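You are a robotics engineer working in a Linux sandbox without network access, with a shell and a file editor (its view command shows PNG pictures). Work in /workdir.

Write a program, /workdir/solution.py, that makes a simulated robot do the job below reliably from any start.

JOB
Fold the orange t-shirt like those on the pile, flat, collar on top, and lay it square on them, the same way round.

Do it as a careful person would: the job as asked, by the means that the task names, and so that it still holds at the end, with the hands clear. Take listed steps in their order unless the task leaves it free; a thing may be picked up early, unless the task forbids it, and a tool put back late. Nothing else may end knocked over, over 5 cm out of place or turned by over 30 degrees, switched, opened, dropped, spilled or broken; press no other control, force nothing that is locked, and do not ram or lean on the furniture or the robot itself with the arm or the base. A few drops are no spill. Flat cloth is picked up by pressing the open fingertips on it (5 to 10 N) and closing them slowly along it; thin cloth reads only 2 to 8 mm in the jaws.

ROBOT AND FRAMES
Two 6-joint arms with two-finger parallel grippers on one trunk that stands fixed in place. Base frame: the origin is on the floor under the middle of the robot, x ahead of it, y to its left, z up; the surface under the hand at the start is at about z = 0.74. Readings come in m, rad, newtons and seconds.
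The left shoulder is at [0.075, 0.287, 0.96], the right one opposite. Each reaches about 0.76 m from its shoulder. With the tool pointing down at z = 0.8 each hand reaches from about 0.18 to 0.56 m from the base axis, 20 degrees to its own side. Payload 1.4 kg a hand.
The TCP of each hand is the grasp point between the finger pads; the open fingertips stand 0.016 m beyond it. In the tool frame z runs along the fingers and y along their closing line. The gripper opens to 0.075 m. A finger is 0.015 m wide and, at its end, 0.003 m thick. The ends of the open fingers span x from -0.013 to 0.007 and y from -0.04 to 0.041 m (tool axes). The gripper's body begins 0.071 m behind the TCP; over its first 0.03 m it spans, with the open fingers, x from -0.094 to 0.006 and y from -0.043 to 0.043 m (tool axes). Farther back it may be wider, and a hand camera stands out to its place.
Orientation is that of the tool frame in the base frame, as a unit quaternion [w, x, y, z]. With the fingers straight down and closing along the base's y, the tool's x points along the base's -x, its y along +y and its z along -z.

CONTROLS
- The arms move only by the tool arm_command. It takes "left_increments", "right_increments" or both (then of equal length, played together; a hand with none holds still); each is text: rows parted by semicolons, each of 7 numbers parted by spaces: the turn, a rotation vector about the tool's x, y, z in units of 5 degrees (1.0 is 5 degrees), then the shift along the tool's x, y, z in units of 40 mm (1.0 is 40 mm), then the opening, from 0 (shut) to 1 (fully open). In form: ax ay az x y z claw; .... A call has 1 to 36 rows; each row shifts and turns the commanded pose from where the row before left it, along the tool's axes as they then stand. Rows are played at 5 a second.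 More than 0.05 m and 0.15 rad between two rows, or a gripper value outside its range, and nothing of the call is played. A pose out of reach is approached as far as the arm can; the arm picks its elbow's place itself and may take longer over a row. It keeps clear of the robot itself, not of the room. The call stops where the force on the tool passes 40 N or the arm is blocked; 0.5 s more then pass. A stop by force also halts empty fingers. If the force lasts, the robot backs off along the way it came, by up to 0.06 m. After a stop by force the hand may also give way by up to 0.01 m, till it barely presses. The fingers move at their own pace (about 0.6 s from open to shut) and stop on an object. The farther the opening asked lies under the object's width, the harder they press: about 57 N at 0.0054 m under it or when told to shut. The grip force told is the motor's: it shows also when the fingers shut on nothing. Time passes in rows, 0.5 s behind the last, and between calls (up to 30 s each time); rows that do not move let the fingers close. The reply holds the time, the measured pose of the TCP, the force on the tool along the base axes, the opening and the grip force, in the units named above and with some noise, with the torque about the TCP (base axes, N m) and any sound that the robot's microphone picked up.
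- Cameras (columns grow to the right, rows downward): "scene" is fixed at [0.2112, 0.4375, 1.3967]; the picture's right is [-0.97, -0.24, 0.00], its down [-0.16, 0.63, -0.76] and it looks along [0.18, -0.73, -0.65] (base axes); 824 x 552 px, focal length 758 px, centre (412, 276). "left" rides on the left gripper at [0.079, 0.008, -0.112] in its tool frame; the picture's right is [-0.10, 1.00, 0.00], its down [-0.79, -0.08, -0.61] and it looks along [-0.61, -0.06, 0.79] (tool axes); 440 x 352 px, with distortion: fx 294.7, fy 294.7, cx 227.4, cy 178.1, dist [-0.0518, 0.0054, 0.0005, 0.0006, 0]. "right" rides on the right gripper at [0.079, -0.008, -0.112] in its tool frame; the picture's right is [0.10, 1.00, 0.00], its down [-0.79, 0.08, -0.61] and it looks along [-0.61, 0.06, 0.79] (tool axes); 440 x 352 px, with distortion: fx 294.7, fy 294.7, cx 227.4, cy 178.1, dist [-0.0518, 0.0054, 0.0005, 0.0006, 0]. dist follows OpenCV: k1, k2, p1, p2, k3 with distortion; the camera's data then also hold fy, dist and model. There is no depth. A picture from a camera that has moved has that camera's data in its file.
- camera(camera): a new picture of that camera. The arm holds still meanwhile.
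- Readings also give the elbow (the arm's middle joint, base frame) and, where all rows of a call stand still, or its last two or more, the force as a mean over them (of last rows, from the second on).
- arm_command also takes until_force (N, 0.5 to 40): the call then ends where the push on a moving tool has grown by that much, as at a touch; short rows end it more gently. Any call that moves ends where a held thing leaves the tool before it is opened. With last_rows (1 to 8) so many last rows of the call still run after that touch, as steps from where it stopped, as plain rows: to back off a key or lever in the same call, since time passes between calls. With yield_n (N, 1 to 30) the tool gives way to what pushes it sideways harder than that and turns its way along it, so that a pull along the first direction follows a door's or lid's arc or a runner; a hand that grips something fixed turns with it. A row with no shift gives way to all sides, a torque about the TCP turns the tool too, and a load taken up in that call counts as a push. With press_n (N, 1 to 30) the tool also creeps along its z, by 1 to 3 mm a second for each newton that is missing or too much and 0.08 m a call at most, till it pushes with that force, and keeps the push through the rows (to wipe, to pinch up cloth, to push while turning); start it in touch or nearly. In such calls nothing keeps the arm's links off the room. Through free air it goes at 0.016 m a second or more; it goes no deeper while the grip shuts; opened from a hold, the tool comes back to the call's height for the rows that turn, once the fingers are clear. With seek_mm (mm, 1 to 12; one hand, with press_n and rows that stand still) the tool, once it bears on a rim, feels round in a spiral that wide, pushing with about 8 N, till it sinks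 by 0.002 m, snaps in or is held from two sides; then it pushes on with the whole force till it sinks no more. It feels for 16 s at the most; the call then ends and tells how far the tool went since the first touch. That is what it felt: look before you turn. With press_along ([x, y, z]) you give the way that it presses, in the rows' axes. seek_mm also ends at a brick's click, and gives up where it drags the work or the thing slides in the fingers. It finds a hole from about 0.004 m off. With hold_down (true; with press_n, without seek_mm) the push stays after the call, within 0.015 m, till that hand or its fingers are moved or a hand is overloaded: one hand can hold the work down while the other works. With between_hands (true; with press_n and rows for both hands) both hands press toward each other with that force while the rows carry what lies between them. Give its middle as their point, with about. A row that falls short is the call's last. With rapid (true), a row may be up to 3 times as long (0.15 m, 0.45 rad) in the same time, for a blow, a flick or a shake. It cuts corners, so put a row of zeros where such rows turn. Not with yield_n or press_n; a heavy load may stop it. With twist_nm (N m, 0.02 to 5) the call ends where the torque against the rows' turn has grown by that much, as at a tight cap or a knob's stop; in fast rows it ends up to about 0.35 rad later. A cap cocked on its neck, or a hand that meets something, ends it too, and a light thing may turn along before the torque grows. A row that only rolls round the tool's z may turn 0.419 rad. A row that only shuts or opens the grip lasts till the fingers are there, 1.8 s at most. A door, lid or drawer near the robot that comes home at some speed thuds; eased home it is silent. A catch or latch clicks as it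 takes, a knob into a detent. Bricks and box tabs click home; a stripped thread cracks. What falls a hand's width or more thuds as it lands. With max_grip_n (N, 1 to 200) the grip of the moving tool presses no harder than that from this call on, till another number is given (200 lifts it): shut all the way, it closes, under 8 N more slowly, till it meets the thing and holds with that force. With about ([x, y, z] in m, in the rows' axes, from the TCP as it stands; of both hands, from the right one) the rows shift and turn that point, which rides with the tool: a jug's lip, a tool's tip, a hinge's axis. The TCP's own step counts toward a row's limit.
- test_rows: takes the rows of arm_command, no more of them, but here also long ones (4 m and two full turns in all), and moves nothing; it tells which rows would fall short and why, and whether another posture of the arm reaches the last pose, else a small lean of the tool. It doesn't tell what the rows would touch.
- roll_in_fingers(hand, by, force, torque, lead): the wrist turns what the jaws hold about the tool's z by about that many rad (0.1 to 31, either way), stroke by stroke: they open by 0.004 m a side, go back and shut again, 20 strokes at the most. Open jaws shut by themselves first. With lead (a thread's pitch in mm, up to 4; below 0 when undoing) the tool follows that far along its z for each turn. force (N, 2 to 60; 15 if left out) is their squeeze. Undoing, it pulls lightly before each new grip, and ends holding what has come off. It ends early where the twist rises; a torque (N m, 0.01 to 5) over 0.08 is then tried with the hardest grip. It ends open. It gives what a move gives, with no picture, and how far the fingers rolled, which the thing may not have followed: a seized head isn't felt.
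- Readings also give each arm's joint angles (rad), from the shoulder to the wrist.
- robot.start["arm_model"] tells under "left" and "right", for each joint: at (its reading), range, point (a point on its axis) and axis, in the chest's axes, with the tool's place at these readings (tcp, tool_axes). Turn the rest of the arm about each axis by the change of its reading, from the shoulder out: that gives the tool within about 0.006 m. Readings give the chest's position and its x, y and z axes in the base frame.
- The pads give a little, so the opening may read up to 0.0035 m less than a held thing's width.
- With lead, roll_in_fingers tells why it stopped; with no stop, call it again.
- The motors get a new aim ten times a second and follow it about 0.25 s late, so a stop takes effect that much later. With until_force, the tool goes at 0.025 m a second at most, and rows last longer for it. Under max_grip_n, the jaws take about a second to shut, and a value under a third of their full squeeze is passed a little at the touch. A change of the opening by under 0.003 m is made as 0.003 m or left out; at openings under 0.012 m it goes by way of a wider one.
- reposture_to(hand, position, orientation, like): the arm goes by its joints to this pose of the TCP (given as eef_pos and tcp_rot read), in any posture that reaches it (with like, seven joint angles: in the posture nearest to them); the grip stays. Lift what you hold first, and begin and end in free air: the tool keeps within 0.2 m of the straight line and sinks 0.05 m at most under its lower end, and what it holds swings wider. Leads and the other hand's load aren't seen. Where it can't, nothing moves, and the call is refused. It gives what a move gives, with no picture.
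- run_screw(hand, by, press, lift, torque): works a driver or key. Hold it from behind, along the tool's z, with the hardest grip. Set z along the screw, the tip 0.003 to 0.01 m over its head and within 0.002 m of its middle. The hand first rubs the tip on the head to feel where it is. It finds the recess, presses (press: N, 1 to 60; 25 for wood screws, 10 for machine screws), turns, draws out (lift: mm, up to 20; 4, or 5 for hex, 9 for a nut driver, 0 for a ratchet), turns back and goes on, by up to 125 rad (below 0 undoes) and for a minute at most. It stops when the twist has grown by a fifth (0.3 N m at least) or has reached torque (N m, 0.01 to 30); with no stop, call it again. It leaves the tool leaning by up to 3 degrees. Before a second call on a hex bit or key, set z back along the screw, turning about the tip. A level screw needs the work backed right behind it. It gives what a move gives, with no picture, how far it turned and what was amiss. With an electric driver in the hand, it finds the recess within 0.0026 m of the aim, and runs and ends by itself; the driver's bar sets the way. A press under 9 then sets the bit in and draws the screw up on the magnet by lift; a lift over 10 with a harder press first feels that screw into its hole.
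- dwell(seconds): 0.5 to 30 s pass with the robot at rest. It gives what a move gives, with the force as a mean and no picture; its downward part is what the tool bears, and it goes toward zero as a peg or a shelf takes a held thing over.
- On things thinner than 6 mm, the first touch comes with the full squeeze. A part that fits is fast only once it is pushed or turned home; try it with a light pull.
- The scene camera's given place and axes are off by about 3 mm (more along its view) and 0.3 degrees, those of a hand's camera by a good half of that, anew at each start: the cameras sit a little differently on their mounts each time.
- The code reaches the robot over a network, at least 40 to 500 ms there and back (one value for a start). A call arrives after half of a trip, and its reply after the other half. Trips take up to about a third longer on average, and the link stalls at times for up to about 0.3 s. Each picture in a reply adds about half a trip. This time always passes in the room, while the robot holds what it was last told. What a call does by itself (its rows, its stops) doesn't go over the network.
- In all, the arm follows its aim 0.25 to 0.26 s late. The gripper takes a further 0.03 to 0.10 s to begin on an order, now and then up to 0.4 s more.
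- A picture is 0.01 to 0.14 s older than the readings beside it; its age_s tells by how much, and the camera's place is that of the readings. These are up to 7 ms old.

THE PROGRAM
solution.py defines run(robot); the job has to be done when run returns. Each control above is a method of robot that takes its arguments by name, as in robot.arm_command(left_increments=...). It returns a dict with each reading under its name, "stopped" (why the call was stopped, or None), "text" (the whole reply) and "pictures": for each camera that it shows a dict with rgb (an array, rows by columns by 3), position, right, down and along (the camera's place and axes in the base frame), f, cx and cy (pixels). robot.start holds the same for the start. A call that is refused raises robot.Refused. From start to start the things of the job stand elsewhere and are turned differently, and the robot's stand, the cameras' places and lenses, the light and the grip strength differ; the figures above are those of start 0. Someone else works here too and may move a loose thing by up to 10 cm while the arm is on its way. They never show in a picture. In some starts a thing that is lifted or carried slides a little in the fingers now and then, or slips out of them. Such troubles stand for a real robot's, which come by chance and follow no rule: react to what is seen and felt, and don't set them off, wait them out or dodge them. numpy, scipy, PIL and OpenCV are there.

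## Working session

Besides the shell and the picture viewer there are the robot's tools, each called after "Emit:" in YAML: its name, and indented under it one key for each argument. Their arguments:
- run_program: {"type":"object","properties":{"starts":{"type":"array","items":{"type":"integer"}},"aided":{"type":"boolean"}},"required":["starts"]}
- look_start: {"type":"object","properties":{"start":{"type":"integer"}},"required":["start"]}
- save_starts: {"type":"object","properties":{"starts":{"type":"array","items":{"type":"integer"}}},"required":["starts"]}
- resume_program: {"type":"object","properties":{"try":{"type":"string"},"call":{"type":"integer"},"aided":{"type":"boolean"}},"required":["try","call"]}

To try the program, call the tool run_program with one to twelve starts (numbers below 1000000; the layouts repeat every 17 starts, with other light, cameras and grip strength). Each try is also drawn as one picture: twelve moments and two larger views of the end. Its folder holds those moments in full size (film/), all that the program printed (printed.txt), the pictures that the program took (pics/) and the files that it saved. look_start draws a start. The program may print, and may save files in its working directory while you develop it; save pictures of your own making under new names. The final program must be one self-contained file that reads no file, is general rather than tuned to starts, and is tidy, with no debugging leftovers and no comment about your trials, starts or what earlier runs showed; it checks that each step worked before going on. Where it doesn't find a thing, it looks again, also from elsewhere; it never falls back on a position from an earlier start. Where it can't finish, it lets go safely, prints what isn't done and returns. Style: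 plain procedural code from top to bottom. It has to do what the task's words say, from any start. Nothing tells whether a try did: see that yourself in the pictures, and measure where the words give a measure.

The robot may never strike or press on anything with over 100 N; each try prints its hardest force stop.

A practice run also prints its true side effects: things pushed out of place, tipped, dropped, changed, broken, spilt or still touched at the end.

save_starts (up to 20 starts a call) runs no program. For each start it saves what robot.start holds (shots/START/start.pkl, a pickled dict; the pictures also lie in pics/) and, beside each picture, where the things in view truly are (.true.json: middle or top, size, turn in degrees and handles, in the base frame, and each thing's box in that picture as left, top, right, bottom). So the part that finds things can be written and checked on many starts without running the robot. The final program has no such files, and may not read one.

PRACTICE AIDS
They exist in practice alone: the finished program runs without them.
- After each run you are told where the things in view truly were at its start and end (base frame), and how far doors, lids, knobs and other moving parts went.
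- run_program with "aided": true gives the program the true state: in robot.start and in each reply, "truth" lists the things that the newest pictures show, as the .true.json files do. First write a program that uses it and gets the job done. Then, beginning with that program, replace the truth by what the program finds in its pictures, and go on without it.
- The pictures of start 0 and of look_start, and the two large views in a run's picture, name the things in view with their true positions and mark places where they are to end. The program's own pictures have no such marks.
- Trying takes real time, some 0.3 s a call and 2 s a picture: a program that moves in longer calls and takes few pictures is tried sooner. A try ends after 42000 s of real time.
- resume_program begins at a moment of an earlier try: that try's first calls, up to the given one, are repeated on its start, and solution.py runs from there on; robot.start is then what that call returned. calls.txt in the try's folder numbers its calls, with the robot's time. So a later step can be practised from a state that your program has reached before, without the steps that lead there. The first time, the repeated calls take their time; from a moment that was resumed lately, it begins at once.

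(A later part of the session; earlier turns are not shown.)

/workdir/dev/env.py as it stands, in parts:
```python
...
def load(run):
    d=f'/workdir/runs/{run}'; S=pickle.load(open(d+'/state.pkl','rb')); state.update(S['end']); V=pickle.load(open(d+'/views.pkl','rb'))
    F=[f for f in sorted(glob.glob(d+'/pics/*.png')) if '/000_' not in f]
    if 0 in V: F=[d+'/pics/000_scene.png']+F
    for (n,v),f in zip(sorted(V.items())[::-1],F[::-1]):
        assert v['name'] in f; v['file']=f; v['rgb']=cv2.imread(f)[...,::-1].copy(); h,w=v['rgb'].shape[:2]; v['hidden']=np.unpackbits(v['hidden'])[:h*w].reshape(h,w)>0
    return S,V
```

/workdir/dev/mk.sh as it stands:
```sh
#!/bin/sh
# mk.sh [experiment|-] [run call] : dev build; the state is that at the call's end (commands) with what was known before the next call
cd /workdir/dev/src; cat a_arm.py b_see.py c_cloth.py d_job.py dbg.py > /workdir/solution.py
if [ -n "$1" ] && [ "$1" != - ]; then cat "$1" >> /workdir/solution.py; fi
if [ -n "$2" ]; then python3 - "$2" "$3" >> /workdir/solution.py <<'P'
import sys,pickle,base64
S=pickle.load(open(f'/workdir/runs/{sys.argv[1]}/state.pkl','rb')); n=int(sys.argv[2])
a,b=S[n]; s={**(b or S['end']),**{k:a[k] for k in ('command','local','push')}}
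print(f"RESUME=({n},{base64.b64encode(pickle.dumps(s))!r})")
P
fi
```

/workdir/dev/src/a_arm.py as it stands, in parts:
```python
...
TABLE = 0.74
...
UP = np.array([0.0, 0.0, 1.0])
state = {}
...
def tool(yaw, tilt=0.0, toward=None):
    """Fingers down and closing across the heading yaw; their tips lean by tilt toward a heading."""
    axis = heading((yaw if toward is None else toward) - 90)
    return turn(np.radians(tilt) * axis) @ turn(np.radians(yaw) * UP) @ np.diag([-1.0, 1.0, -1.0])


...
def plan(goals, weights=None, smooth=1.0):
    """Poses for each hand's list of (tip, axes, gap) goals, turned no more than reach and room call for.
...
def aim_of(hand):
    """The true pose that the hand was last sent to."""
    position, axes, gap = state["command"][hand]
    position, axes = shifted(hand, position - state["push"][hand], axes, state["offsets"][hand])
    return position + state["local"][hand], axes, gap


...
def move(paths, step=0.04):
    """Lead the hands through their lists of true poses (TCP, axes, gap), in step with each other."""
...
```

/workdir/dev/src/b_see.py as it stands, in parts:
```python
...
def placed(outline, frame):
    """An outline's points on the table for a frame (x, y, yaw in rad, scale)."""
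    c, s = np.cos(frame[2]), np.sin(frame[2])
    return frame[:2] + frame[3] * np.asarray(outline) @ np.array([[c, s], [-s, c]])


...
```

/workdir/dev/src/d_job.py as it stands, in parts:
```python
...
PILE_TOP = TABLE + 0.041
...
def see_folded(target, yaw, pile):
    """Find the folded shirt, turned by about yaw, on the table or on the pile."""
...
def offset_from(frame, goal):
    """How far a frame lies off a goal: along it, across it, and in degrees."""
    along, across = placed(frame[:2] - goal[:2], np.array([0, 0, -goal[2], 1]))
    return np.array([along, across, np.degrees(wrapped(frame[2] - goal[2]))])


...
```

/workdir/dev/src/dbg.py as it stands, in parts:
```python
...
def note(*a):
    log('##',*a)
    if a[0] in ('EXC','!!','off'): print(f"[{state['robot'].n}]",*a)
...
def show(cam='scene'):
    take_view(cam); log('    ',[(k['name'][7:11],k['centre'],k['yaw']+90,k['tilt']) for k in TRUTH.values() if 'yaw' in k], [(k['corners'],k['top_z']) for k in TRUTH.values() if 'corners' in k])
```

```bash
cd /workdir; ls runs | tail -20; ls runs/031*13*; ls runs/031*13*/film; cat dev/ov.py dev/env.py dev/mont.py dev/crop.py dev/t17.py
```

```text
028_start6
028_start8
029_start10
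029_start13
029_start14
029_start2
029_start4
029_start8
030_start10
030_start13
030_start14
030_start2
030_start4
030_start8
031_start13
031_start14
031_start2
031_start4
031_start6
031_start9
calls.txt
film
film.png
log.pkl
log.txt
pics
printed.txt
solution.py
state.pkl
views.pkl
00_0s.png
01_19s.png
02_36s.png
03_51s.png
04_69s.png
05_83s.png
06_108s.png
07_126s.png
08_150s.png
09_170s.png
10_197s.png
11_216s.png
# ov.py out cols size run:call[:z] ... : rectified top views round the orange
from env import *
out,cols,S=sys.argv[1],int(sys.argv[2]),int(sys.argv[3]); ims=[]; cache={}
for a in sys.argv[4:]:
    run,n,*r=a.split(':'); 
    if run not in cache: cache[run]=load(run)
    St,V=cache[run]; state.update(St['end']); keys=[k for k in sorted(V) if V[k]['name']!='scene']; n=int(n); n=keys[n] if n<0 else n; v=V[n]
    z=float(r[0]) if r else 0.748
    vt=votes_for([v],orange,z)>0; nn,l,st,_=cv2.connectedComponentsWithStats(vt.astype('u1')); P=GRID[l==1+st[1:,4].argmax()]; c=(P.min(0)+P.max(0))/2; h=max(np.ptp(P,axis=0).max()/2+0.035,0.17)
    G=c+np.stack(np.meshgrid(np.linspace(h,-h,S),np.linspace(h,-h,S),indexing='ij'),-1)
    pix=project(v,np.concatenate([G,np.full((S,S,1),z)],-1),camera_pose(v)).astype('f4'); im=cv2.remap(v['rgb'],pix[...,0],pix[...,1],cv2.INTER_CUBIC)
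    g=np.percentile(im,98); im=np.clip(im*(235.0/g),0,255).astype('u1')
    cv2.putText(im,f"{run[4:]} {n} {v['name']}",(4,14),0,0.5,(255,255,0),1,cv2.LINE_AA); cv2.line(im,(5,S-6),(5+round(S*0.05/2/h),S-6),(255,255,0),2); ims.append(im[...,::-1])
rows=[np.hstack(ims[i:i+cols]) for i in range(0,len(ims),cols)]; W=max(r.shape[1] for r in rows)
cv2.imwrite(out,np.vstack([np.pad(r,((0,0),(0,W-r.shape[1]),(0,0))) for r in rows]))
import sys,pickle,numpy as np
def note(*a): print(*a)
def log(*a): pass
def show(*a): pass
for f in ('a_arm','b_see','c_cloth','d_job'): exec(open(f'/workdir/dev/src/{f}.py').read())
np.set_printoptions(precision=3,suppress=True,linewidth=170)
state.update(offsets={h:SAG.copy() for h in HANDS},local={h:np.zeros(3) for h in HANDS},push={h:np.zeros(3) for h in HANDS})
import glob
def load(run):
    d=f'/workdir/runs/{run}'; S=pickle.load(open(d+'/state.pkl','rb')); state.update(S['end']); V=pickle.load(open(d+'/views.pkl','rb'))
    F=[f for f in sorted(glob.glob(d+'/pics/*.png')) if '/000_' not in f]
    if 0 in V: F=[d+'/pics/000_scene.png']+F
    for (n,v),f in zip(sorted(V.items())[::-1],F[::-1]):
        assert v['name'] in f; v['file']=f; v['rgb']=cv2.imread(f)[...,::-1].copy(); h,w=v['rgb'].shape[:2]; v['hidden']=np.unpackbits(v['hidden'])[:h*w].reshape(h,w)>0
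    return S,V
import sys,cv2,numpy as np,glob,os
# mont.py out cols height files...
out,cols,H=sys.argv[1],int(sys.argv[2]),int(sys.argv[3]); ims=[]
for f in sys.argv[4:]:
    im=cv2.imread(f); im=cv2.resize(im,(round(im.shape[1]*H/im.shape[0]),H),interpolation=cv2.INTER_AREA if H<im.shape[0] else cv2.INTER_CUBIC)
    cv2.putText(im,os.path.basename(f)[:-4],(4,16),0,0.55,(0,255,255),1,cv2.LINE_AA); ims.append(im)
rows=[np.hstack(ims[i:i+cols]) for i in range(0,len(ims),cols)]
W=max(r.shape[1] for r in rows)
cv2.imwrite(out,np.vstack([np.pad(r,((0,0),(0,W-r.shape[1]),(0,0))) for r in rows]))
import sys,cv2,numpy as np,os
# crop.py out cols size files... : square crops round the orange
out,cols,S=sys.argv[1],int(sys.argv[2]),int(sys.argv[3]); ims=[]
for f in sys.argv[4:]:
    im=cv2.imread(f); b,g,r=np.moveaxis(cv2.GaussianBlur(im,(0,0),1)+4.0,-1,0); m=((r-g>0.2*(r+g))&(r>1.8*b)).astype('u1')
    n,l,st,_=cv2.connectedComponentsWithStats(m)
    if n>1:
        big=[k for k in range(1,n) if st[k,4]>0.25*st[1:,4].max()]; ys,xs=np.nonzero(np.isin(l,big)); c=np.array([xs.min()+xs.max(),ys.min()+ys.max()])/2; h=max(np.ptp(xs),np.ptp(ys))*0.65+10
    else: c=np.array(im.shape[1::-1])/2; h=max(c)
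    k=S/2/h; im=cv2.warpAffine(im,np.array([[k,0,S/2-k*c[0]],[0,k,S/2-k*c[1]]]),(S,S),flags=cv2.INTER_CUBIC)
    cv2.putText(im,f.split('/')[-3][:12]+' '+os.path.basename(f)[:-4],(4,16),0,0.5,(0,255,255),1,cv2.LINE_AA); ims.append(im)
rows=[np.hstack(ims[i:i+cols]) for i in range(0,len(ims),cols)]; W=max(r.shape[1] for r in rows)
cv2.imwrite(out,np.vstack([np.pad(r,((0,0),(0,W-r.shape[1]),(0,0))) for r in rows]))
import pickle,sys
for run in sys.argv[1:]:
    L=pickle.load(open(f'/workdir/runs/{run}/log.pkl','rb')); last={}; print('==',run)
    for n,tag,r,c in L:
        for t in r.get('truth',[]):
            if 'yaw' in t:
                v=(t['centre'],t['yaw']+90,t['tilt']); k=t['name'][7:11]
                if k not in last or max(abs(a-b) for a,b in zip(v[0],last[k][0]))>0.003: print(n,tag[:40],k,v); last[k]=v
```

```bash
cd /workdir/dev; python3 ov.py /tmp/a.png 3 400 031_start13:-1:0.8 031_start14:-1:0.8 031_start4:-1:0.8 031_start13:-3:0.76 031_start14:-4:0.76 031_start4:-4:0.76; python3 t17.py 031_start13 031_start14 031_start4; grep -n "draw_on_pile" ../runs/031_start13/log.txt ../runs/031_start14/log.txt ../runs/031_start4/log.txt | cut -c1-230
```

```text
== 031_start13
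1 travel<park<survey blue ([0.427, 0.36, 0.771], -27.0, 0)
1 travel<park<survey grey ([0.428, 0.365, 0.75], -28.0, 0)
104 draw_on_pile<attempt<lay_on_pile blue ([0.432, 0.378, 0.771], -24.0, 0)
104 draw_on_pile<attempt<lay_on_pile grey ([0.428, 0.368, 0.75], -28.0, 0)
== 031_start14
1 travel<park<survey blue ([0.461, 0.351, 0.771], -9.0, 0)
1 travel<park<survey grey ([0.462, 0.345, 0.75], -10.0, 0)
110 draw_on_pile<attempt<lay_on_pile blue ([0.456, 0.399, 0.771], 4.0, 0)
== 031_start4
6 travel<park<survey blue ([0.45, 0.527, 0.771], 3.0, 0)
6 travel<park<survey grey ([0.453, 0.53, 0.75], 2.0, 0)
103 draw_on_pile<attempt<lay_on_pile blue ([0.408, 0.62, 0.772], 21.0, 11)
../runs/031_start13/log.txt:165:[100] travel<draw_on_pile<attempt t=196.7 w=1469 n=13 l tip=[0.367 0.207 0.851] err=[-1.  3.  1.] F=[-1. -0.  1.] gap=0.0698 gf=0
../runs/031_start13/log.txt:166:[101] draw_on_pile<attempt<lay_on_pile t=197.9 w=1470 n=3 l tip=[0.366 0.206 0.79 ] err=[-2.  1.  0.] F=[ 0. -1.  1.] gap=0.0698 gf=0
../runs/031_start13/log.txt:167:[102] pinch<draw_on_pile<attempt t=199.0 w=1479 n=3 l tip=[0.362 0.206 0.744] err=[-7.  2.  8.] F=[-1.  3. 20.] gap=0.0695 gf=0
../runs/031_start13/log.txt:169:[103] pinch<draw_on_pile<attempt t=201.4 w=1512 n=9 l tip=[0.351 0.182 0.744] err=[-4.  9.  6.] F=[-0.  2. 19.] gap=0.0075 gf=23
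../runs/031_start13/log.txt:170:[104] draw_on_pile<attempt<lay_on_pile t=205.1 w=1557 n=16 l tip=[0.449 0.413 0.858] err=[ 2. -1. -0.] F=[-4. -1. -0.] gap=0.007 gf=19
../runs/031_start13/log.txt:171:[105] show<draw_on_pile<attempt camera {'camera': 'scene'} w=1559
../runs/031_start13/log.txt:173:[106] draw_on_pile<attempt<lay_on_pile t=206.6 w=1575 n=4 l tip=[0.456 0.438 0.804] err=[-3. -2.  1.] F=[-4. -2. -0.] gap=0.007 gf=19
../runs/031_start13/log.txt:174:[107] draw_on_pile<attempt<lay_on_pile t=208.2 w=1589 n=5 l tip=[0.473 0.46  0.88 ] err=[ 4.  1. -4.] F=[ 1.  0. -1.] gap=0.045 gf=0
../runs/031_start14/log.txt:181:[106] travel<draw_on_pile<attempt t=241.3 w=1595 n=14 l tip=[0.421 0.193 0.845] err=[-0.  4. -6.] F=[-1.  1.  1.] gap=0.0699 gf=0
../runs/031_start14/log.txt:182:[107] draw_on_pile<attempt<lay_on_pile t=242.8 w=1595 n=3 l tip=[0.422 0.192 0.788] err=[ 1.  3. -4.] F=[ 0. -1.  1.] gap=0.0699 gf=0
../runs/031_start14/log.txt:183:[108] pinch<draw_on_pile<attempt t=244.2 w=1602 n=3 l tip=[0.417 0.189 0.744] err=[-4.  4.  2.] F=[ 0.  4. 16.] gap=0.0697 gf=0
../runs/031_start14/log.txt:185:[109] pinch<draw_on_pile<attempt t=246.9 w=1633 n=9 l tip=[0.411 0.161 0.744] err=[-4.  9.  6.] F=[ 3.  3. 24.] gap=0.0087 gf=35
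../runs/031_start14/log.txt:186:[110] draw_on_pile<attempt<lay_on_pile t=251.0 w=1685 n=16 l tip=[0.472 0.413 0.849] err=[  5.   2. -11.] F=[-4. -0. -1.] gap=0.0085 gf=32
../runs/031_start14/log.txt:187:[111] show<draw_on_pile<attempt camera {'camera': 'scene'} w=1690
../runs/031_start14/log.txt:189:[112] draw_on_pile<attempt<lay_on_pile t=253.2 w=1716 n=4 l tip=[0.471 0.439 0.797] err=[-0.  0. -7.] F=[-1. -1.  0.] gap=0.0085 gf=33
../runs/031_start14/log.txt:190:[113] draw_on_pile<attempt<lay_on_pile t=255.1 w=1735 n=5 l tip=[0.482 0.461 0.87 ] err=[  7.   2. -16.] F=[ 0. -0. -2.] gap=0.0455 gf=0
../runs/031_start4/log.txt:163:[99] travel<draw_on_pile<attempt t=197.7 w=1508 n=14 l tip=[0.443 0.386 0.855] err=[-2.  1.  4.] F=[-0. -0.  1.] gap=0.0698 gf=0
../runs/031_start4/log.txt:164:[100] draw_on_pile<attempt<lay_on_pile t=198.9 w=1509 n=3 l tip=[0.443 0.387 0.794] err=[-2.  1.  3.] F=[0. 0. 1.] gap=0.0698 gf=0
../runs/031_start4/log.txt:165:[101] pinch<draw_on_pile<attempt t=200.0 w=1520 n=3 l tip=[0.44  0.381 0.743] err=[-8. -3.  8.] F=[-2.  0. 13.] gap=0.0695 gf=0
../runs/031_start4/log.txt:167:[102] pinch<draw_on_pile<attempt t=202.4 w=1555 n=9 l tip=[0.442 0.354 0.744] err=[-8.  5. 10.] F=[-2.  2. 15.] gap=0.007 gf=27
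../runs/031_start4/log.txt:168:[103] draw_on_pile<attempt<lay_on_pile t=206.3 w=1600 n=16 l tip=[0.442 0.592 0.86 ] err=[1. 0. 2.] F=[-4. -3. -2.] gap=0.0065 gf=24
../runs/031_start4/log.txt:169:[104] show<draw_on_pile<attempt camera {'camera': 'scene'} w=1601
../runs/031_start4/log.txt:171:[105] draw_on_pile<attempt<lay_on_pile t=207.9 w=1618 n=4 l tip=[0.437 0.614 0.806] err=[-2. -6.  3.] F=[-4. -4.  2.] gap=0.0065 gf=25
../runs/031_start4/log.txt:172:[106] draw_on_pile<attempt<lay_on_pile t=209.5 w=1631 n=5 l tip=[0.442 0.64  0.882] err=[ 4.  0. -2.] F=[ 1.  1. -2.] gap=0.0445 gf=0
```

View /tmp/a.png

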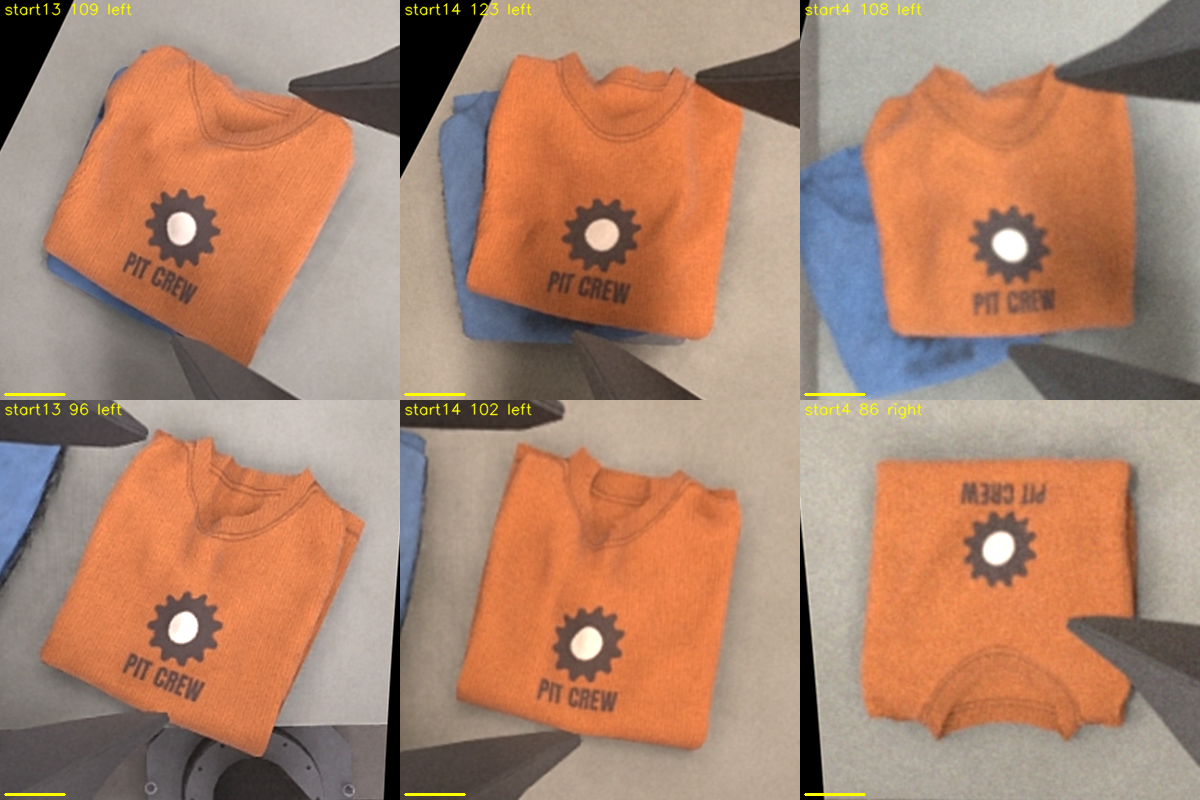

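```bash
cd /workdir/dev; python3 - <<'P'
from env import *
fs=[]
for run,n in (('031_start13',105),('031_start14',111),('031_start4',104)):
    S,V=load(run); fs.append(V[n]['file']); print(V[n]['file'])
import subprocess; subprocess.run(['python3','mont.py','/tmp/a.png','2','480']+fs+['../runs/031_start4/film/11_210s.png' if 0 else sorted(glob.glob('../runs/031_start4/film/*'))[-1]])
P
ls old; cat old/x12.py
```

```text
/workdir/runs/031_start13/pics/130_scene.png
/workdir/runs/031_start14/pics/138_scene.png
/workdir/runs/031_start4/pics/132_scene.png
a_arm.py
b_see.py
c_cloth.py
dbg.py
x1.py
x10.py
x11.py
x12.py
x13.py
x14.py
x15.py
x2.py
x3.py
x4.py
x5.py
x6.py
x7.py
x8.py
x9.py
def job():
    hand='left'
    frame=np.array([0.318,0.0405,np.radians(-10),1]); yaw=np.degrees(frame[2]); deep=0.042
    G=plan_pinches({hand:(placed([0.118,0.103-deep],frame),yaw-90)},0.07); g=G[hand]
    travel(over(G,0.09)); move({hand:hover(g,0.05)}); make_up_lag(hand)
    pinch(G); move({hand:[pinch_pose(g,TABLE,0.0)]})
    take_view(hand)
    P=np.array([0.515,0.451,np.radians(18),1]); py=18
    def goal(p,z,y): return np.r_[p,z],tool(y),0.0
    a=g['spot']; b=placed([-0.004,-0.21],P)
    move(plan({hand:[goal(a+(b-a)*f,0.755,yaw+(py-yaw)*f) for f in np.linspace(0,1,8)]}),0.03) or 1/0; show()
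    for way in ([(-0.19,0.785),(-0.165,0.81),(-0.135,0.825),(-0.1,0.83),(-0.06,0.84)],[(-0.02,0.85)],[(0.01,0.855)],[(0.036,0.855)],[(0.052,0.83),(0.064,0.80)]):
        move(plan({hand:[goal(placed([-0.004,y],P),z,py) for y,z in way]}),0.03) or 1/0; show()
    take_view(hand)
    out=[(np.r_[placed([-0.004,y],P),z],tool(py),g) for y,z,g in ((0.064,0.8,0.0),(0.085,0.8,0.045),(0.085,0.805,0.045),(0.09,0.83,0.045),(0.09,0.88,0.045))]
    move(plan({hand:out}),0.03)
    look_at(hand,P[:2]); show()
```

View /tmp/a.png

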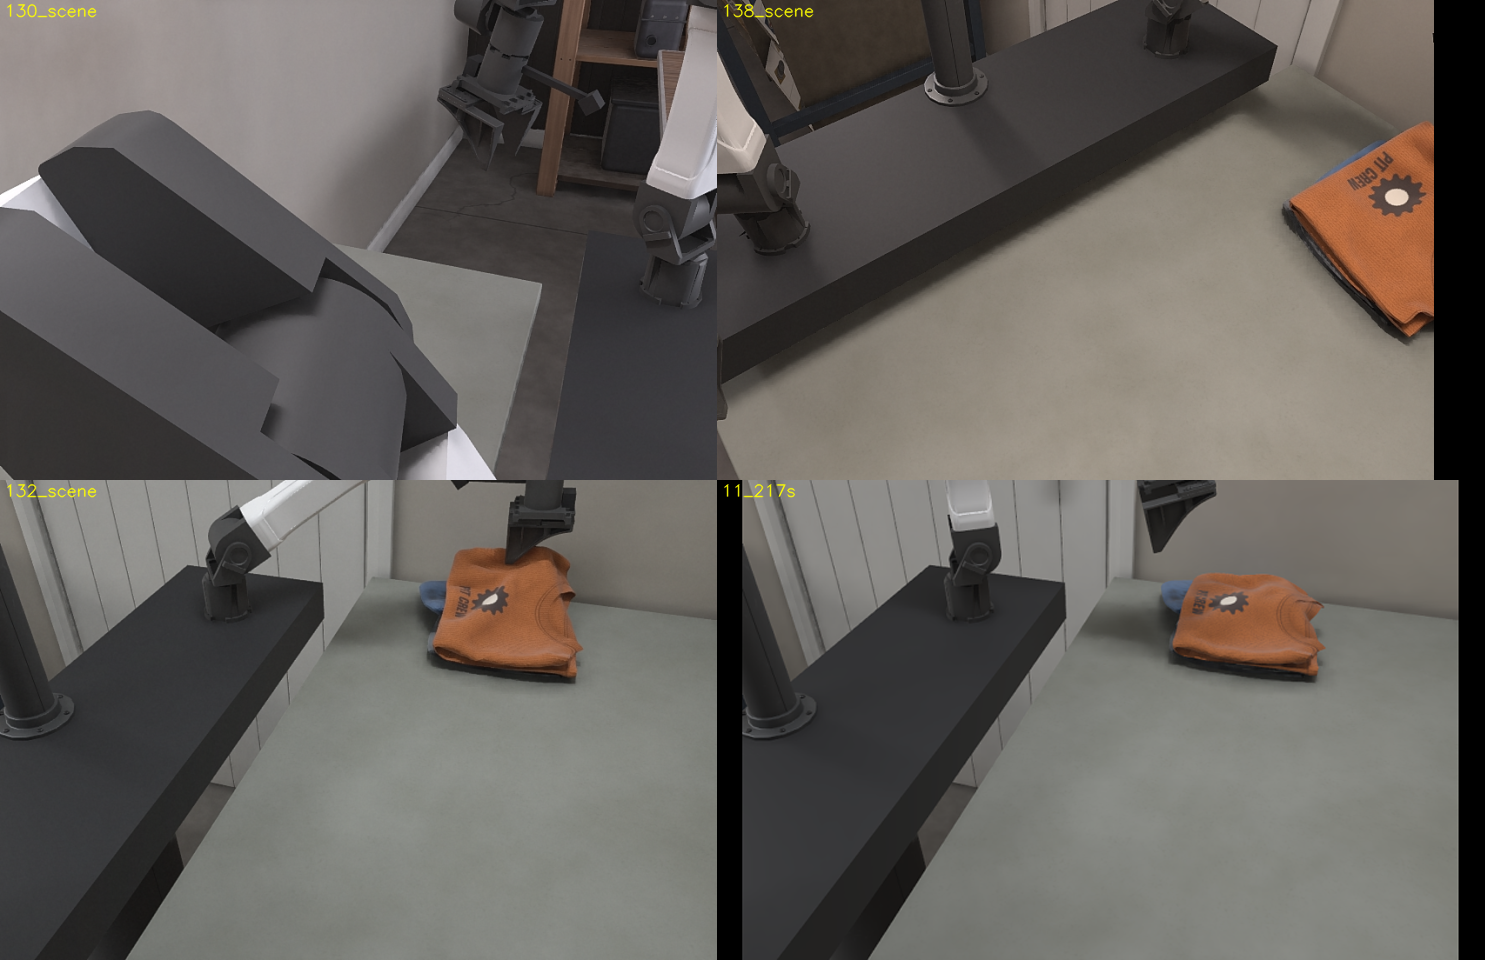

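```bash
cd /workdir/dev; for k in 9 10 11 13 14 15; do echo "--- x$k"; cat old/x$k.py; done; ls ../runs
```

```text
--- x9
def pp(paths):
    for h,p in paths.items(): print('     ',h,[tuple(np.degrees(Rotation.from_matrix(k[1]@tool(0).T).as_rotvec()).round().astype(int).tolist()) for k in p])
    return paths
def job():
    frame=np.array([0.3189,0.0025,-0.0138,1]); yaw=np.degrees(frame[2]); deep=0.04; w=0.083
    G=plan_pinches({h:(placed([deep,w*SIDE[h]],frame),yaw) for h in HANDS},0.066,(3,8,0.7))
    travel(over(G,0.09))
    move({h:hover(G[h],0.05) for h in HANDS}) or 1/0
    for h in HANDS: make_up_lag(h)
    pinch(G); move({h:[pinch_pose(G[h],TABLE,0.0)] for h in HANDS})
    for h in HANDS: take_view(h)
    def goal(h,x,z,t=0,g=0.0): return np.r_[x,w*SIDE[h],TABLE+z],turn(np.radians(t)*np.array([0,1,0]))@G[h]['axes'],g
    x0=frame[0]+deep
    way=[(x0,0.02,0),(x0,0.07,-5),(x0-0.01,0.13,-5),(x0-0.03,0.18,0),(0.29,0.21,0),(0.25,0.215,0)]
    move(pp(plan({h:[goal(h,*k) for k in way] for h in HANDS})),0.03) or 1/0; show()
    way=[(0.265,0.19,0),(0.295,0.16,5),(0.335,0.125,10)]
    move(pp(plan({h:[goal(h,*k) for k in way] for h in HANDS})),0.03) or 1/0; show()
    way=[(0.38,0.085,15),(0.42,0.05,20),(0.455,0.025,20),(0.47,0.015,20)]
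    move(pp(plan({h:[goal(h,*k) for k in way] for h in HANDS})),0.03) or 1/0; show()
    way=[(0.48,0.02,20,0.03),(0.48,0.02,20,0.03),(0.5,0.04,15,0.03),(0.51,0.09,10,0.03)]
    move(pp(plan({h:[goal(h,*k) for k in way] for h in HANDS})),0.03) or 1/0
    travel({h:parked(h) for h in HANDS}); show()
    look_at('left',np.array([0.39,0])); show()
--- x10
def pp(paths):
    for h,p in paths.items(): print('     ',h,[(round(bearing(-k[1][:,0]*[1,1,0])),round(np.degrees(np.arccos(-k[1][2,2]))),round(bearing(k[1][:,2]))) for k in p])
    return paths
def job():
    for h in HANDS:
        state['local'][h]=np.zeros(3); state['push'][h]=np.zeros(3); state['command'][h]=to_command(h,parked(h))
    frame,shape=state['strip']; yaw=np.degrees(frame[2]); outline=strip_outline(shape)
    corners={'left':outline[2],'right':outline[-3]}
    held={h:corners[h]-[0.022,0.022*SIDE[h]] for h in HANDS}; print(held)
    G=plan_pinches({h:(placed(held[h],frame),yaw+180+45*SIDE[h]) for h in HANDS},0.055,(2,8,0.5))
    travel(pp({h:[p] for h,p in over(G,0.07).items()}) and over(G,0.07))
    move({h:hover(G[h],0.032) for h in HANDS}) or 1/0
    for h in HANDS: settle(h,placed(outline,frame),TABLE+0.006,0.012)
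    pinch(G); move({h:[pinch_pose(G[h],TABLE,0.0)] for h in HANDS})
    for h in HANDS: take_view(h)
    start=held['left'][0]; end=0.02; middle=(start+end)/2; r=(start-end)/2
    def goal(h,a,z,f,g=0.0):
        y=yaw-SIDE[h]*(45+90*f)
        return np.r_[placed([a,held[h][1]+0.004*SIDE[h]*min(1,3*f)],frame),TABLE+z],tool(y,40-25*f),g
    way=[(start-0.002,0.02,0),(start-0.015,0.05,0.05),(start-0.05,0.075,0.2),(start-0.1,0.085,0.4),(start-0.16,0.085,0.6),(start-0.22,0.085,0.8),(start-0.28,0.085,0.9),(end+0.1,0.075,1),(end+0.05,0.06,1),(end+0.015,0.04,1),(end,0.02,1)]
    P=pp(plan({h:[goal(h,*k) for k in way] for h in HANDS}))
    move({h:P[h][:7] for h in HANDS},0.035) or 1/0; show()
    move({h:P[h][7:] for h in HANDS},0.035) or 1/0; show()
    for h in HANDS: make_up_lag(h)
    move(pp(plan({h:brush_off(*goal(h,*way[-1])[:2],heading(yaw+180-45*SIDE[h])) for h in HANDS})))
    travel({h:parked(h) for h in HANDS}); show()
    look_at('left',np.array([0.35,0])); show()
--- x11
def job():
    hand='left'
    def at(x,y,yaw,z): return np.array([x,y,z]),tool(yaw),OPEN
    A=np.array([0.335,-0.002,-150]); B=np.array([0.42,0.02,30])
    travel({hand:pose_near(hand,*at(*A,0.85))}); move({hand:[pose_near(hand,*at(*A,0.8))]*2}); make_up_lag(hand)
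    move(plan({hand:[at(*A,z) for z in (0.78,0.76,0.748,0.742)]})); show(); take_view(hand)
    for f0,f1 in ((0,0.5),(0.5,1)):
        move(plan({hand:[at(*(A+(B-A)*f),0.742) for f in np.linspace(f0,f1,12)[1:]]}),0.025); show()
    take_view(hand)
    move(plan({hand:[at(*B,0.79),at(*B,0.85)]}))
    look_at('left',B[:2]); show()
--- x13
def job():
    hand='left'
    P=np.array([0.515,0.451,np.radians(18),1]); py=18
    def at(a,c,yaw,z,g=OPEN): return np.r_[placed([a,c],P),z],tool(py+yaw),g
    A=np.array([-0.005,-0.005,5]); B=np.array([-0.008,0.03,-1])
    travel({hand:pose_near(hand,*at(*A,0.89))}); move({hand:[pose_near(hand,*at(*A,0.84))]*2}); make_up_lag(hand)
    move(plan({hand:[at(*A,z) for z in (0.82,0.80,0.789,0.783)]}))
    move(plan({hand:[at(*(A+(B-A)*f),0.783) for f in np.linspace(0,1,4)[1:]]}),0.025)
    move(plan({hand:[at(*B,0.82),at(*B,0.87)]})); show()
    look_at(hand,P[:2]); show()
    for c in (-0.06,0.06):
        travel({hand:pose_near(hand,*at(-0.1,c,0,0.86))}); make_up_lag(hand)
        move(plan({hand:[at(-0.1,c,0,z) for z in (0.83,0.80,0.789,0.783,0.783,0.81,0.86)]})); show()
    look_at(hand,P[:2]); show()
--- x14
def job():
    for h in HANDS:
        state['local'][h]=np.zeros(3); state['push'][h]=np.zeros(3); state['command'][h]=to_command(h,parked(h))
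    frame,shape=state['strip']
    hand='left'
    def at(x,y,yaw,z): return np.array([x,y,z]),tool(yaw),OPEN
    A=np.array([0.465,-0.002,-91]); B=np.array([0.405,0.07,-82])
    travel({hand:pose_near(hand,*at(*A,0.85))}); move({hand:[pose_near(hand,*at(*A,0.79))]*2}); make_up_lag(hand)
    move(plan({hand:[at(*A,z) for z in (0.76,0.746,0.74)]}))
    move(plan({hand:[at(*(A+(B-A)*f),0.74) for f in np.linspace(0,1,6)[1:]]}),0.025)
    move(plan({hand:[at(*B,0.77),at(*B,0.85)]}))
    travel({hand:parked(hand)}); show()
    views=[look_at('right',B[:2])]; show()
    f,s,miss=fit_outline(views,frame+[-0.06,0.03,0.15,0],strip_outline,[0.015]*6+[0.01]*3,TABLE+0.006); print(f,s,placed([0.246,0],f))
--- x15
def job():
    travel({h:parked(h) for h in HANDS})
    views=[take_view('scene')]
    for h in HANDS:
        views.append(look_at(h,np.array([0.45,-0.03])))
        travel({h:(np.array([0.27,0.07*SIDE[h],0.96]),tool(0),OPEN)}); views.append(take_view(h))
        travel({h:parked(h)})
    frame,match=search(views,orange,SHIRT,CLOTH); print('coarse',frame,match)
    frame,miss=fit_shirt(views,frame,True); state['frame']=frame
    print('fine',frame,{h:np.degrees(o).round(1) for h,o in state['offsets'].items()},[round(float((k<0.004).mean()),2) for k in miss])
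    print('true',true_frame(truth(state['robot'].start)['orange t-shirt']))
    views.append(look_at('left',np.array([0.43,0.4])))
    box=np.array([[-.122,-.107],[.122,-.107],[.122,.107],[-.122,.107]])
    P,match=search(views,blue,box,0.78,range(-45,45,3)); print('pile',P,match)
    views.append(look_at('left',P[:2],1.16))
    print([(k['name'],k['centre'],k['yaw']+90) for k in truth().values() if 'yaw' in k])
    travel({'left':parked('left')})
    pickle.dump(views,open('views.pkl','wb'))
002_start1
003_start9
004_start7
005_start7
006_start13
006_start7
006_start9
007_start15
008_start15
009_start15
010_start15
011_start15
012_start15
013_start15
014_start15
015_start15
016_start15
017_start15
018_start15
019_start15
020_start15
021_start15
022_start15
023_start15
024_start15
025_start15
026_start15
027_start15
028_start0
028_start1
028_start10
028_start13
028_start14
028_start16
028_start2
028_start3
028_start4
028_start5
028_start6
028_start8
029_start10
029_start13
029_start14
029_start2
029_start4
029_start8
030_start10
030_start13
030_start14
030_start2
030_start4
030_start8
031_start13
031_start14
031_start2
031_start4
031_start6
031_start9
```

```bash
cd /workdir/runs; grep -l "deep=0.042" 0*/solution.py; for r in 023 024 025 026; do echo $r; ls ${r}_start15/pics | tail -12 | tr '\n' ' '; echo; done
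```

```text
016_start15/solution.py
019_start15/solution.py
020_start15/solution.py
025_start15/solution.py
023
079_right.json 079_right.png 082_scene.json 082_scene.png 084_scene.json 084_scene.png 088_scene.json 088_scene.png 090_left.json 090_left.png 091_scene.json 091_scene.png 
024
098_left.json 098_left.png 100_scene.json 100_scene.png 102_scene.json 102_scene.png 103_left.json 103_left.png 106_left.json 106_left.png 107_scene.json 107_scene.png 
025
126_scene.json 126_scene.png 128_scene.json 128_scene.png 130_scene.json 130_scene.png 131_left.json 131_left.png 134_left.json 134_left.png 135_scene.json 135_scene.png 
026
148_left.json 148_left.png 149_scene.json 149_scene.png 152_scene.json 152_scene.png 155_scene.json 155_scene.png 157_left.json 157_left.png 158_scene.json 158_scene.png 
```

```bash
cd /workdir/dev; python3 crop.py /tmp/a.png 4 360 $(ls ../runs/025_start15/pics/*scene.png | tail -7); python3 mont.py /tmp/b.png 3 330 $(ls ../shots/*/pics/*scene.png 2>/dev/null | head -17) 2>/dev/null; ls ../shots | head -30; ls ../shots/0
```

```text
0
1
10
11
12
13
14
15
16
2
3
4
5
6
7
8
9
pics
start.pkl
```

View /tmp/a.png

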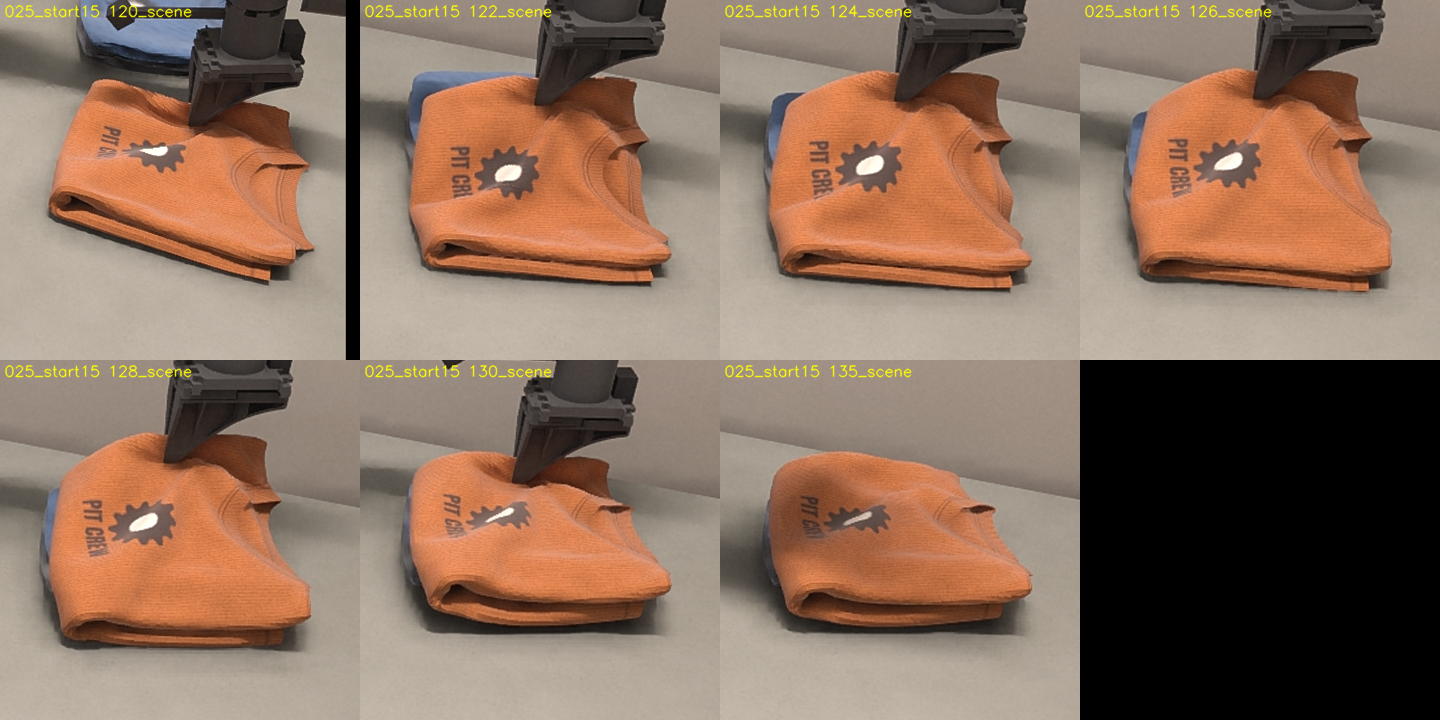

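```bash
cd /workdir/dev; cat > src/x16.py <<'P'
def job():
    pile=state['pile']; yaw=np.degrees(pile['frame'][2])
    def goal(across, height, gap=0.0):
        return np.r_[placed([-0.005, across], pile["frame"]), PILE_TOP + height], tool(yaw), gap
    a=aim_of('left'); move({'left':[(a[0]+0.024*UP,a[1],0.0)]}); show()
    way = [(-0.19, 0.004), (-0.165, 0.029), (-0.135, 0.044), (-0.1, 0.049), (-0.06, 0.059), (-0.02, 0.069), (0.02,0.072),(0.06, 0.074)]
    for p in way:
        move(plan({'left':[goal(*p)]}),0.03); show(); print(p,[(k['name'][7:11],k['centre'],k['yaw']+90) for k in TRUTH.values() if 'yaw' in k])
P
./mk.sh x16.py 031_start14 109; sed -n 105,112p ../runs/031_start14/calls.txt | cut -c1-200
```

```text
105 237.0 s camera
106 241.3 s arm_command
107 242.8 s arm_command
108 244.2 s arm_command
109 246.9 s arm_command
110 251.0 s arm_command
111 251.4 s camera
112 253.2 s arm_command
```

Emit:
resume_program:
  try: "031_start14"
  call: 109
  aided: true

```text
start 14: the program ran to its end; ended at 264 s after 18 calls; force stops 0; side effects: work tee is still touched; picture: runs/032_start14/film.png
truly, at the start (base frame, m): orange t-shirt middle [0.443, -0.125, 0.742], its own corners (two of the hem, then the upper outer ends) [[0.194, -0.322, 0.742], [0.173, 0.043, 0.743], [0.554, 0.157, 0.743], [0.585, -0.391, 0.743]], the middle of its top edge [0.667, -0.112, 0.742], 100% lying open; folded blue t-shirt middle [0.461, 0.351, 0.771], turned -99.0 degrees; folded grey t-shirt middle [0.462, 0.345, 0.75], turned -100.0 degrees
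truly, at the end (base frame, m): orange t-shirt middle [0.471, 0.343, 0.812], its own corners (two of the hem, then the upper outer ends) [[0.558, 0.36, 0.783], [0.571, 0.283, 0.789], [0.516, 0.359, 0.83], [0.462, 0.338, 0.795]], the middle of its top edge [0.576, 0.331, 0.792], 23% lying open; folded blue t-shirt middle [0.461, 0.364, 0.771], turned -96.0 degrees; folded grey t-shirt middle [0.462, 0.348, 0.75], turned -99.0 degrees
(-0.19, 0.004) [('blue', [0.461, 0.351, 0.771], -9.0), ('grey', [0.462, 0.345, 0.75], -10.0)]
(-0.165, 0.029) [('blue', [0.461, 0.351, 0.771], -9.0), ('grey', [0.462, 0.345, 0.75], -10.0)]
(-0.135, 0.044) [('blue', [0.461, 0.351, 0.771], -9.0), ('grey', [0.462, 0.345, 0.75], -10.0)]
(-0.1, 0.049) [('blue', [0.461, 0.351, 0.771], -9.0), ('grey', [0.462, 0.345, 0.75], -10.0)]
(-0.06, 0.059) [('blue', [0.461, 0.351, 0.771], -9.0), ('grey', [0.462, 0.345, 0.75], -10.0)]
(-0.02, 0.069) [('blue', [0.461, 0.351, 0.771], -9.0), ('grey', [0.462, 0.345, 0.75], -10.0)]
(0.02, 0.072) [('blue', [0.461, 0.364, 0.771], -6.0), ('grey', [0.462, 0.348, 0.75], -9.0)]
(0.06, 0.074) [('blue', [0.461, 0.364, 0.771], -6.0), ('grey', [0.462, 0.348, 0.75], -9.0)]
```

```bash
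cd /workdir/dev; python3 crop.py /tmp/a.png 3 440 $(ls ../runs/032_start14/pics/*scene.png | tail -9); ls ../runs/032_start14/pics | tail -30 | tr '\n' ' '
```

```text
142_scene.json 142_scene.png 144_scene.json 144_scene.png 146_scene.json 146_scene.png 148_scene.json 148_scene.png 150_scene.json 150_scene.png 152_scene.json 152_scene.png 154_scene.json 154_scene.png 156_scene.json 156_scene.png 158_scene.json 158_scene.png 
```

View /tmp/a.png

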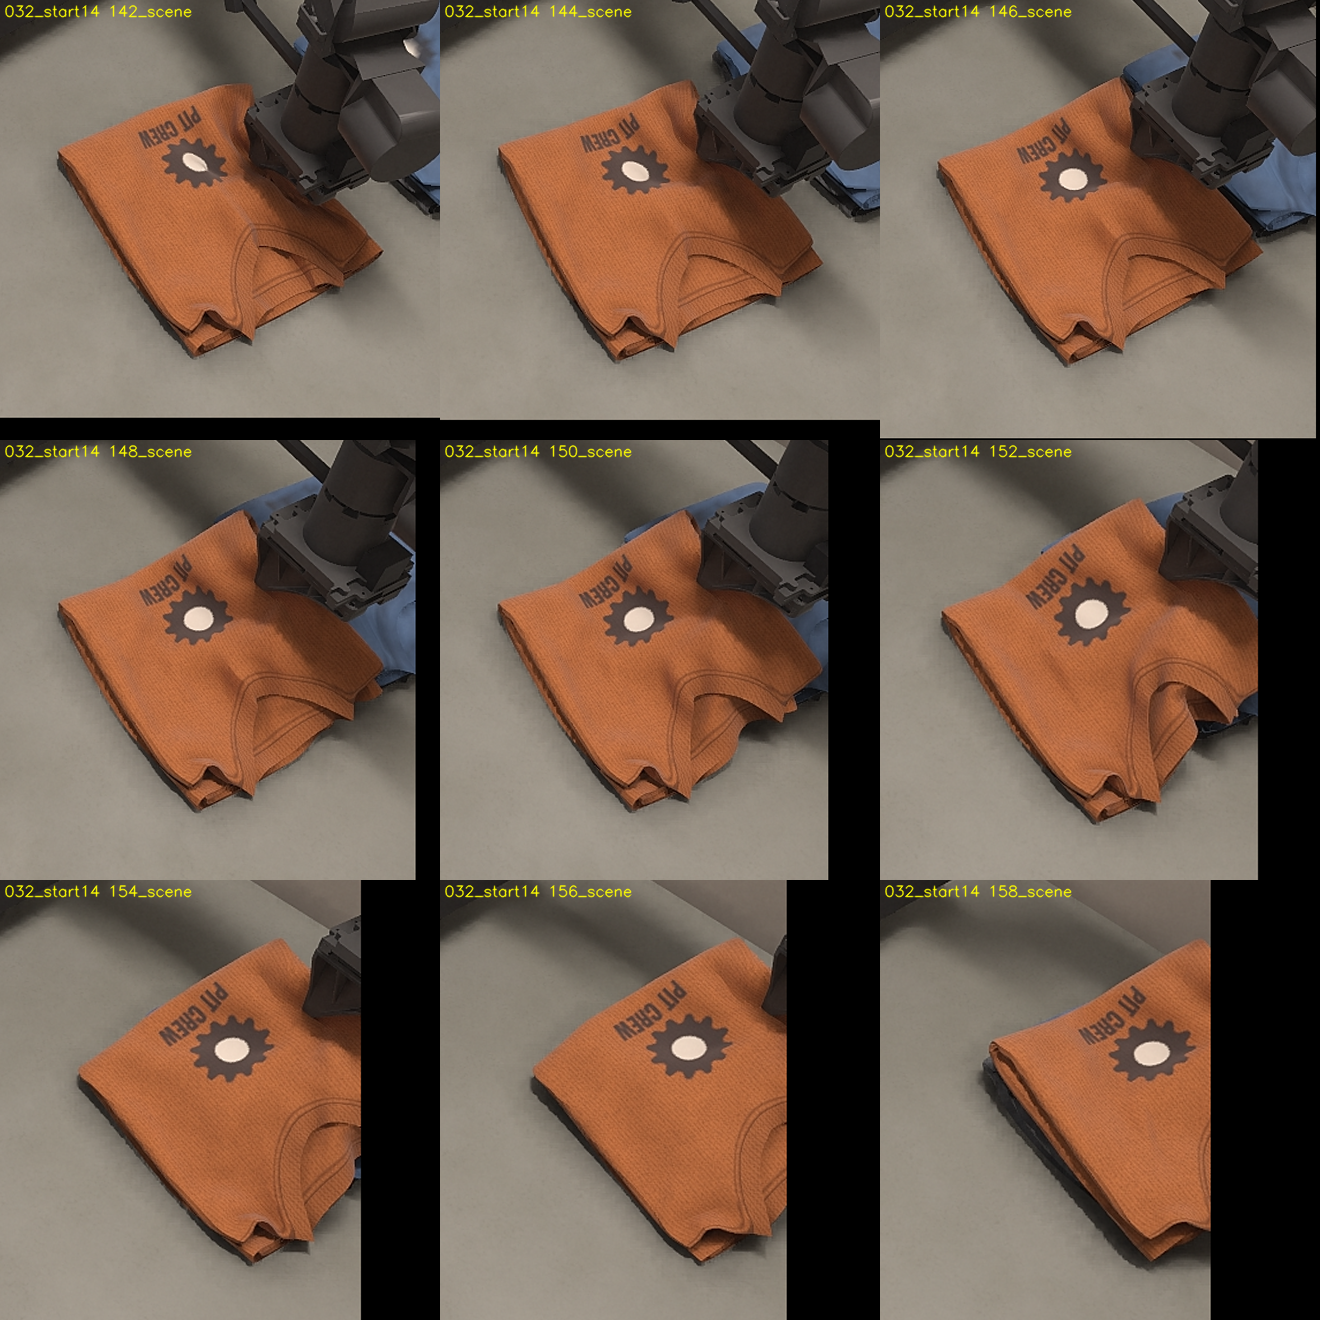

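```bash
cd /workdir/dev; cat > src/x16.py <<'P'
def job():
    pile=state['pile']; yaw=np.degrees(pile['frame'][2])
    def goal(across, height, gap=0.0):
        return np.r_[placed([-0.005, across], pile["frame"]), TABLE + height], tool(yaw), gap
    a=aim_of('left'); move({'left':[(a[0]+0.024*UP,a[1],0.0)]})
    for ps in [[(-0.2, 0.05),(-0.205, 0.09)], [(-0.2, 0.125)],[(-0.18, 0.15)], [(-0.14, 0.16)], [(-0.08, 0.16)], [(-0.03, 0.16)], [(0.02,0.155)],[(0.055, 0.13)],[(0.076,0.09),(0.088,0.06),(0.088,0.06)]]:
        move(plan({'left':[goal(*p) for p in ps]}),0.03); show(); print(ps,[(k['name'][7:11],k['centre'],k['yaw']+90) for k in TRUTH.values() if 'yaw' in k])
    move(plan({"left": [goal(0.109, height+0.041, 0.045) for height in (0.019, 0.024, 0.05, 0.1)]}), 0.03)
    s=see_folded(pile['seen at'],pile['frame'][2],pile); note('off',offset_from(s['frame'],pile['frame']),s['outline'][2]*2); show()
P
./mk.sh x16.py 031_start14 109
```

```text
(no output)
```

Emit:
resume_program:
  try: "031_start14"
  call: 109
  aided: true

```text
start 14: the program ran to its end; ended at 273 s after 23 calls; force stops 0; side effects: none; picture: runs/033_start14/film.png
truly, at the start (base frame, m): orange t-shirt middle [0.443, -0.125, 0.742], its own corners (two of the hem, then the upper outer ends) [[0.194, -0.322, 0.742], [0.173, 0.043, 0.743], [0.554, 0.157, 0.743], [0.585, -0.391, 0.743]], the middle of its top edge [0.667, -0.112, 0.742], 100% lying open; folded blue t-shirt middle [0.461, 0.351, 0.771], turned -99.0 degrees; folded grey t-shirt middle [0.462, 0.345, 0.75], turned -100.0 degrees
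truly, at the end (base frame, m): orange t-shirt middle [0.47, 0.355, 0.793], its own corners (two of the hem, then the upper outer ends) [[0.582, 0.376, 0.782], [0.57, 0.286, 0.792], [0.515, 0.371, 0.797], [0.459, 0.346, 0.787]], the middle of its top edge [0.581, 0.334, 0.793], 28% lying open; folded blue t-shirt middle [0.461, 0.352, 0.771], turned -99.0 degrees; folded grey t-shirt middle [0.462, 0.345, 0.75], turned -100.0 degrees
[(-0.2, 0.05), (-0.205, 0.09)] [('blue', [0.461, 0.351, 0.771], -9.0), ('grey', [0.462, 0.345, 0.75], -10.0)]
[(-0.2, 0.125)] [('blue', [0.461, 0.351, 0.771], -9.0), ('grey', [0.462, 0.345, 0.75], -10.0)]
[(-0.18, 0.15)] [('blue', [0.461, 0.351, 0.771], -9.0), ('grey', [0.462, 0.345, 0.75], -10.0)]
[(-0.14, 0.16)] [('blue', [0.461, 0.351, 0.771], -9.0), ('grey', [0.462, 0.345, 0.75], -10.0)]
[(-0.08, 0.16)] [('blue', [0.461, 0.351, 0.771], -9.0), ('grey', [0.462, 0.345, 0.75], -10.0)]
[(-0.03, 0.16)] [('blue', [0.461, 0.351, 0.771], -9.0), ('grey', [0.462, 0.345, 0.75], -10.0)]
[(0.02, 0.155)] [('blue', [0.461, 0.352, 0.771], -9.0), ('grey', [0.462, 0.345, 0.75], -10.0)]
[(0.055, 0.13)] [('blue', [0.461, 0.352, 0.771], -9.0), ('grey', [0.462, 0.345, 0.75], -10.0)]
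[(0.076, 0.09), (0.088, 0.06), (0.088, 0.06)] [('blue', [0.461, 0.352, 0.771], -9.0), ('grey', [0.462, 0.345, 0.75], -10.0)]
[131] off [ 0.01   0.004 -4.332] [0.225 0.221]
```

```bash
cd /workdir/dev; python3 crop.py /tmp/a.png 4 360 $(ls ../runs/033_start14/pics/*scene.png | tail -10) $(ls ../runs/033_start14/pics/*left.png | tail -1)
```

```text
(no output)
```

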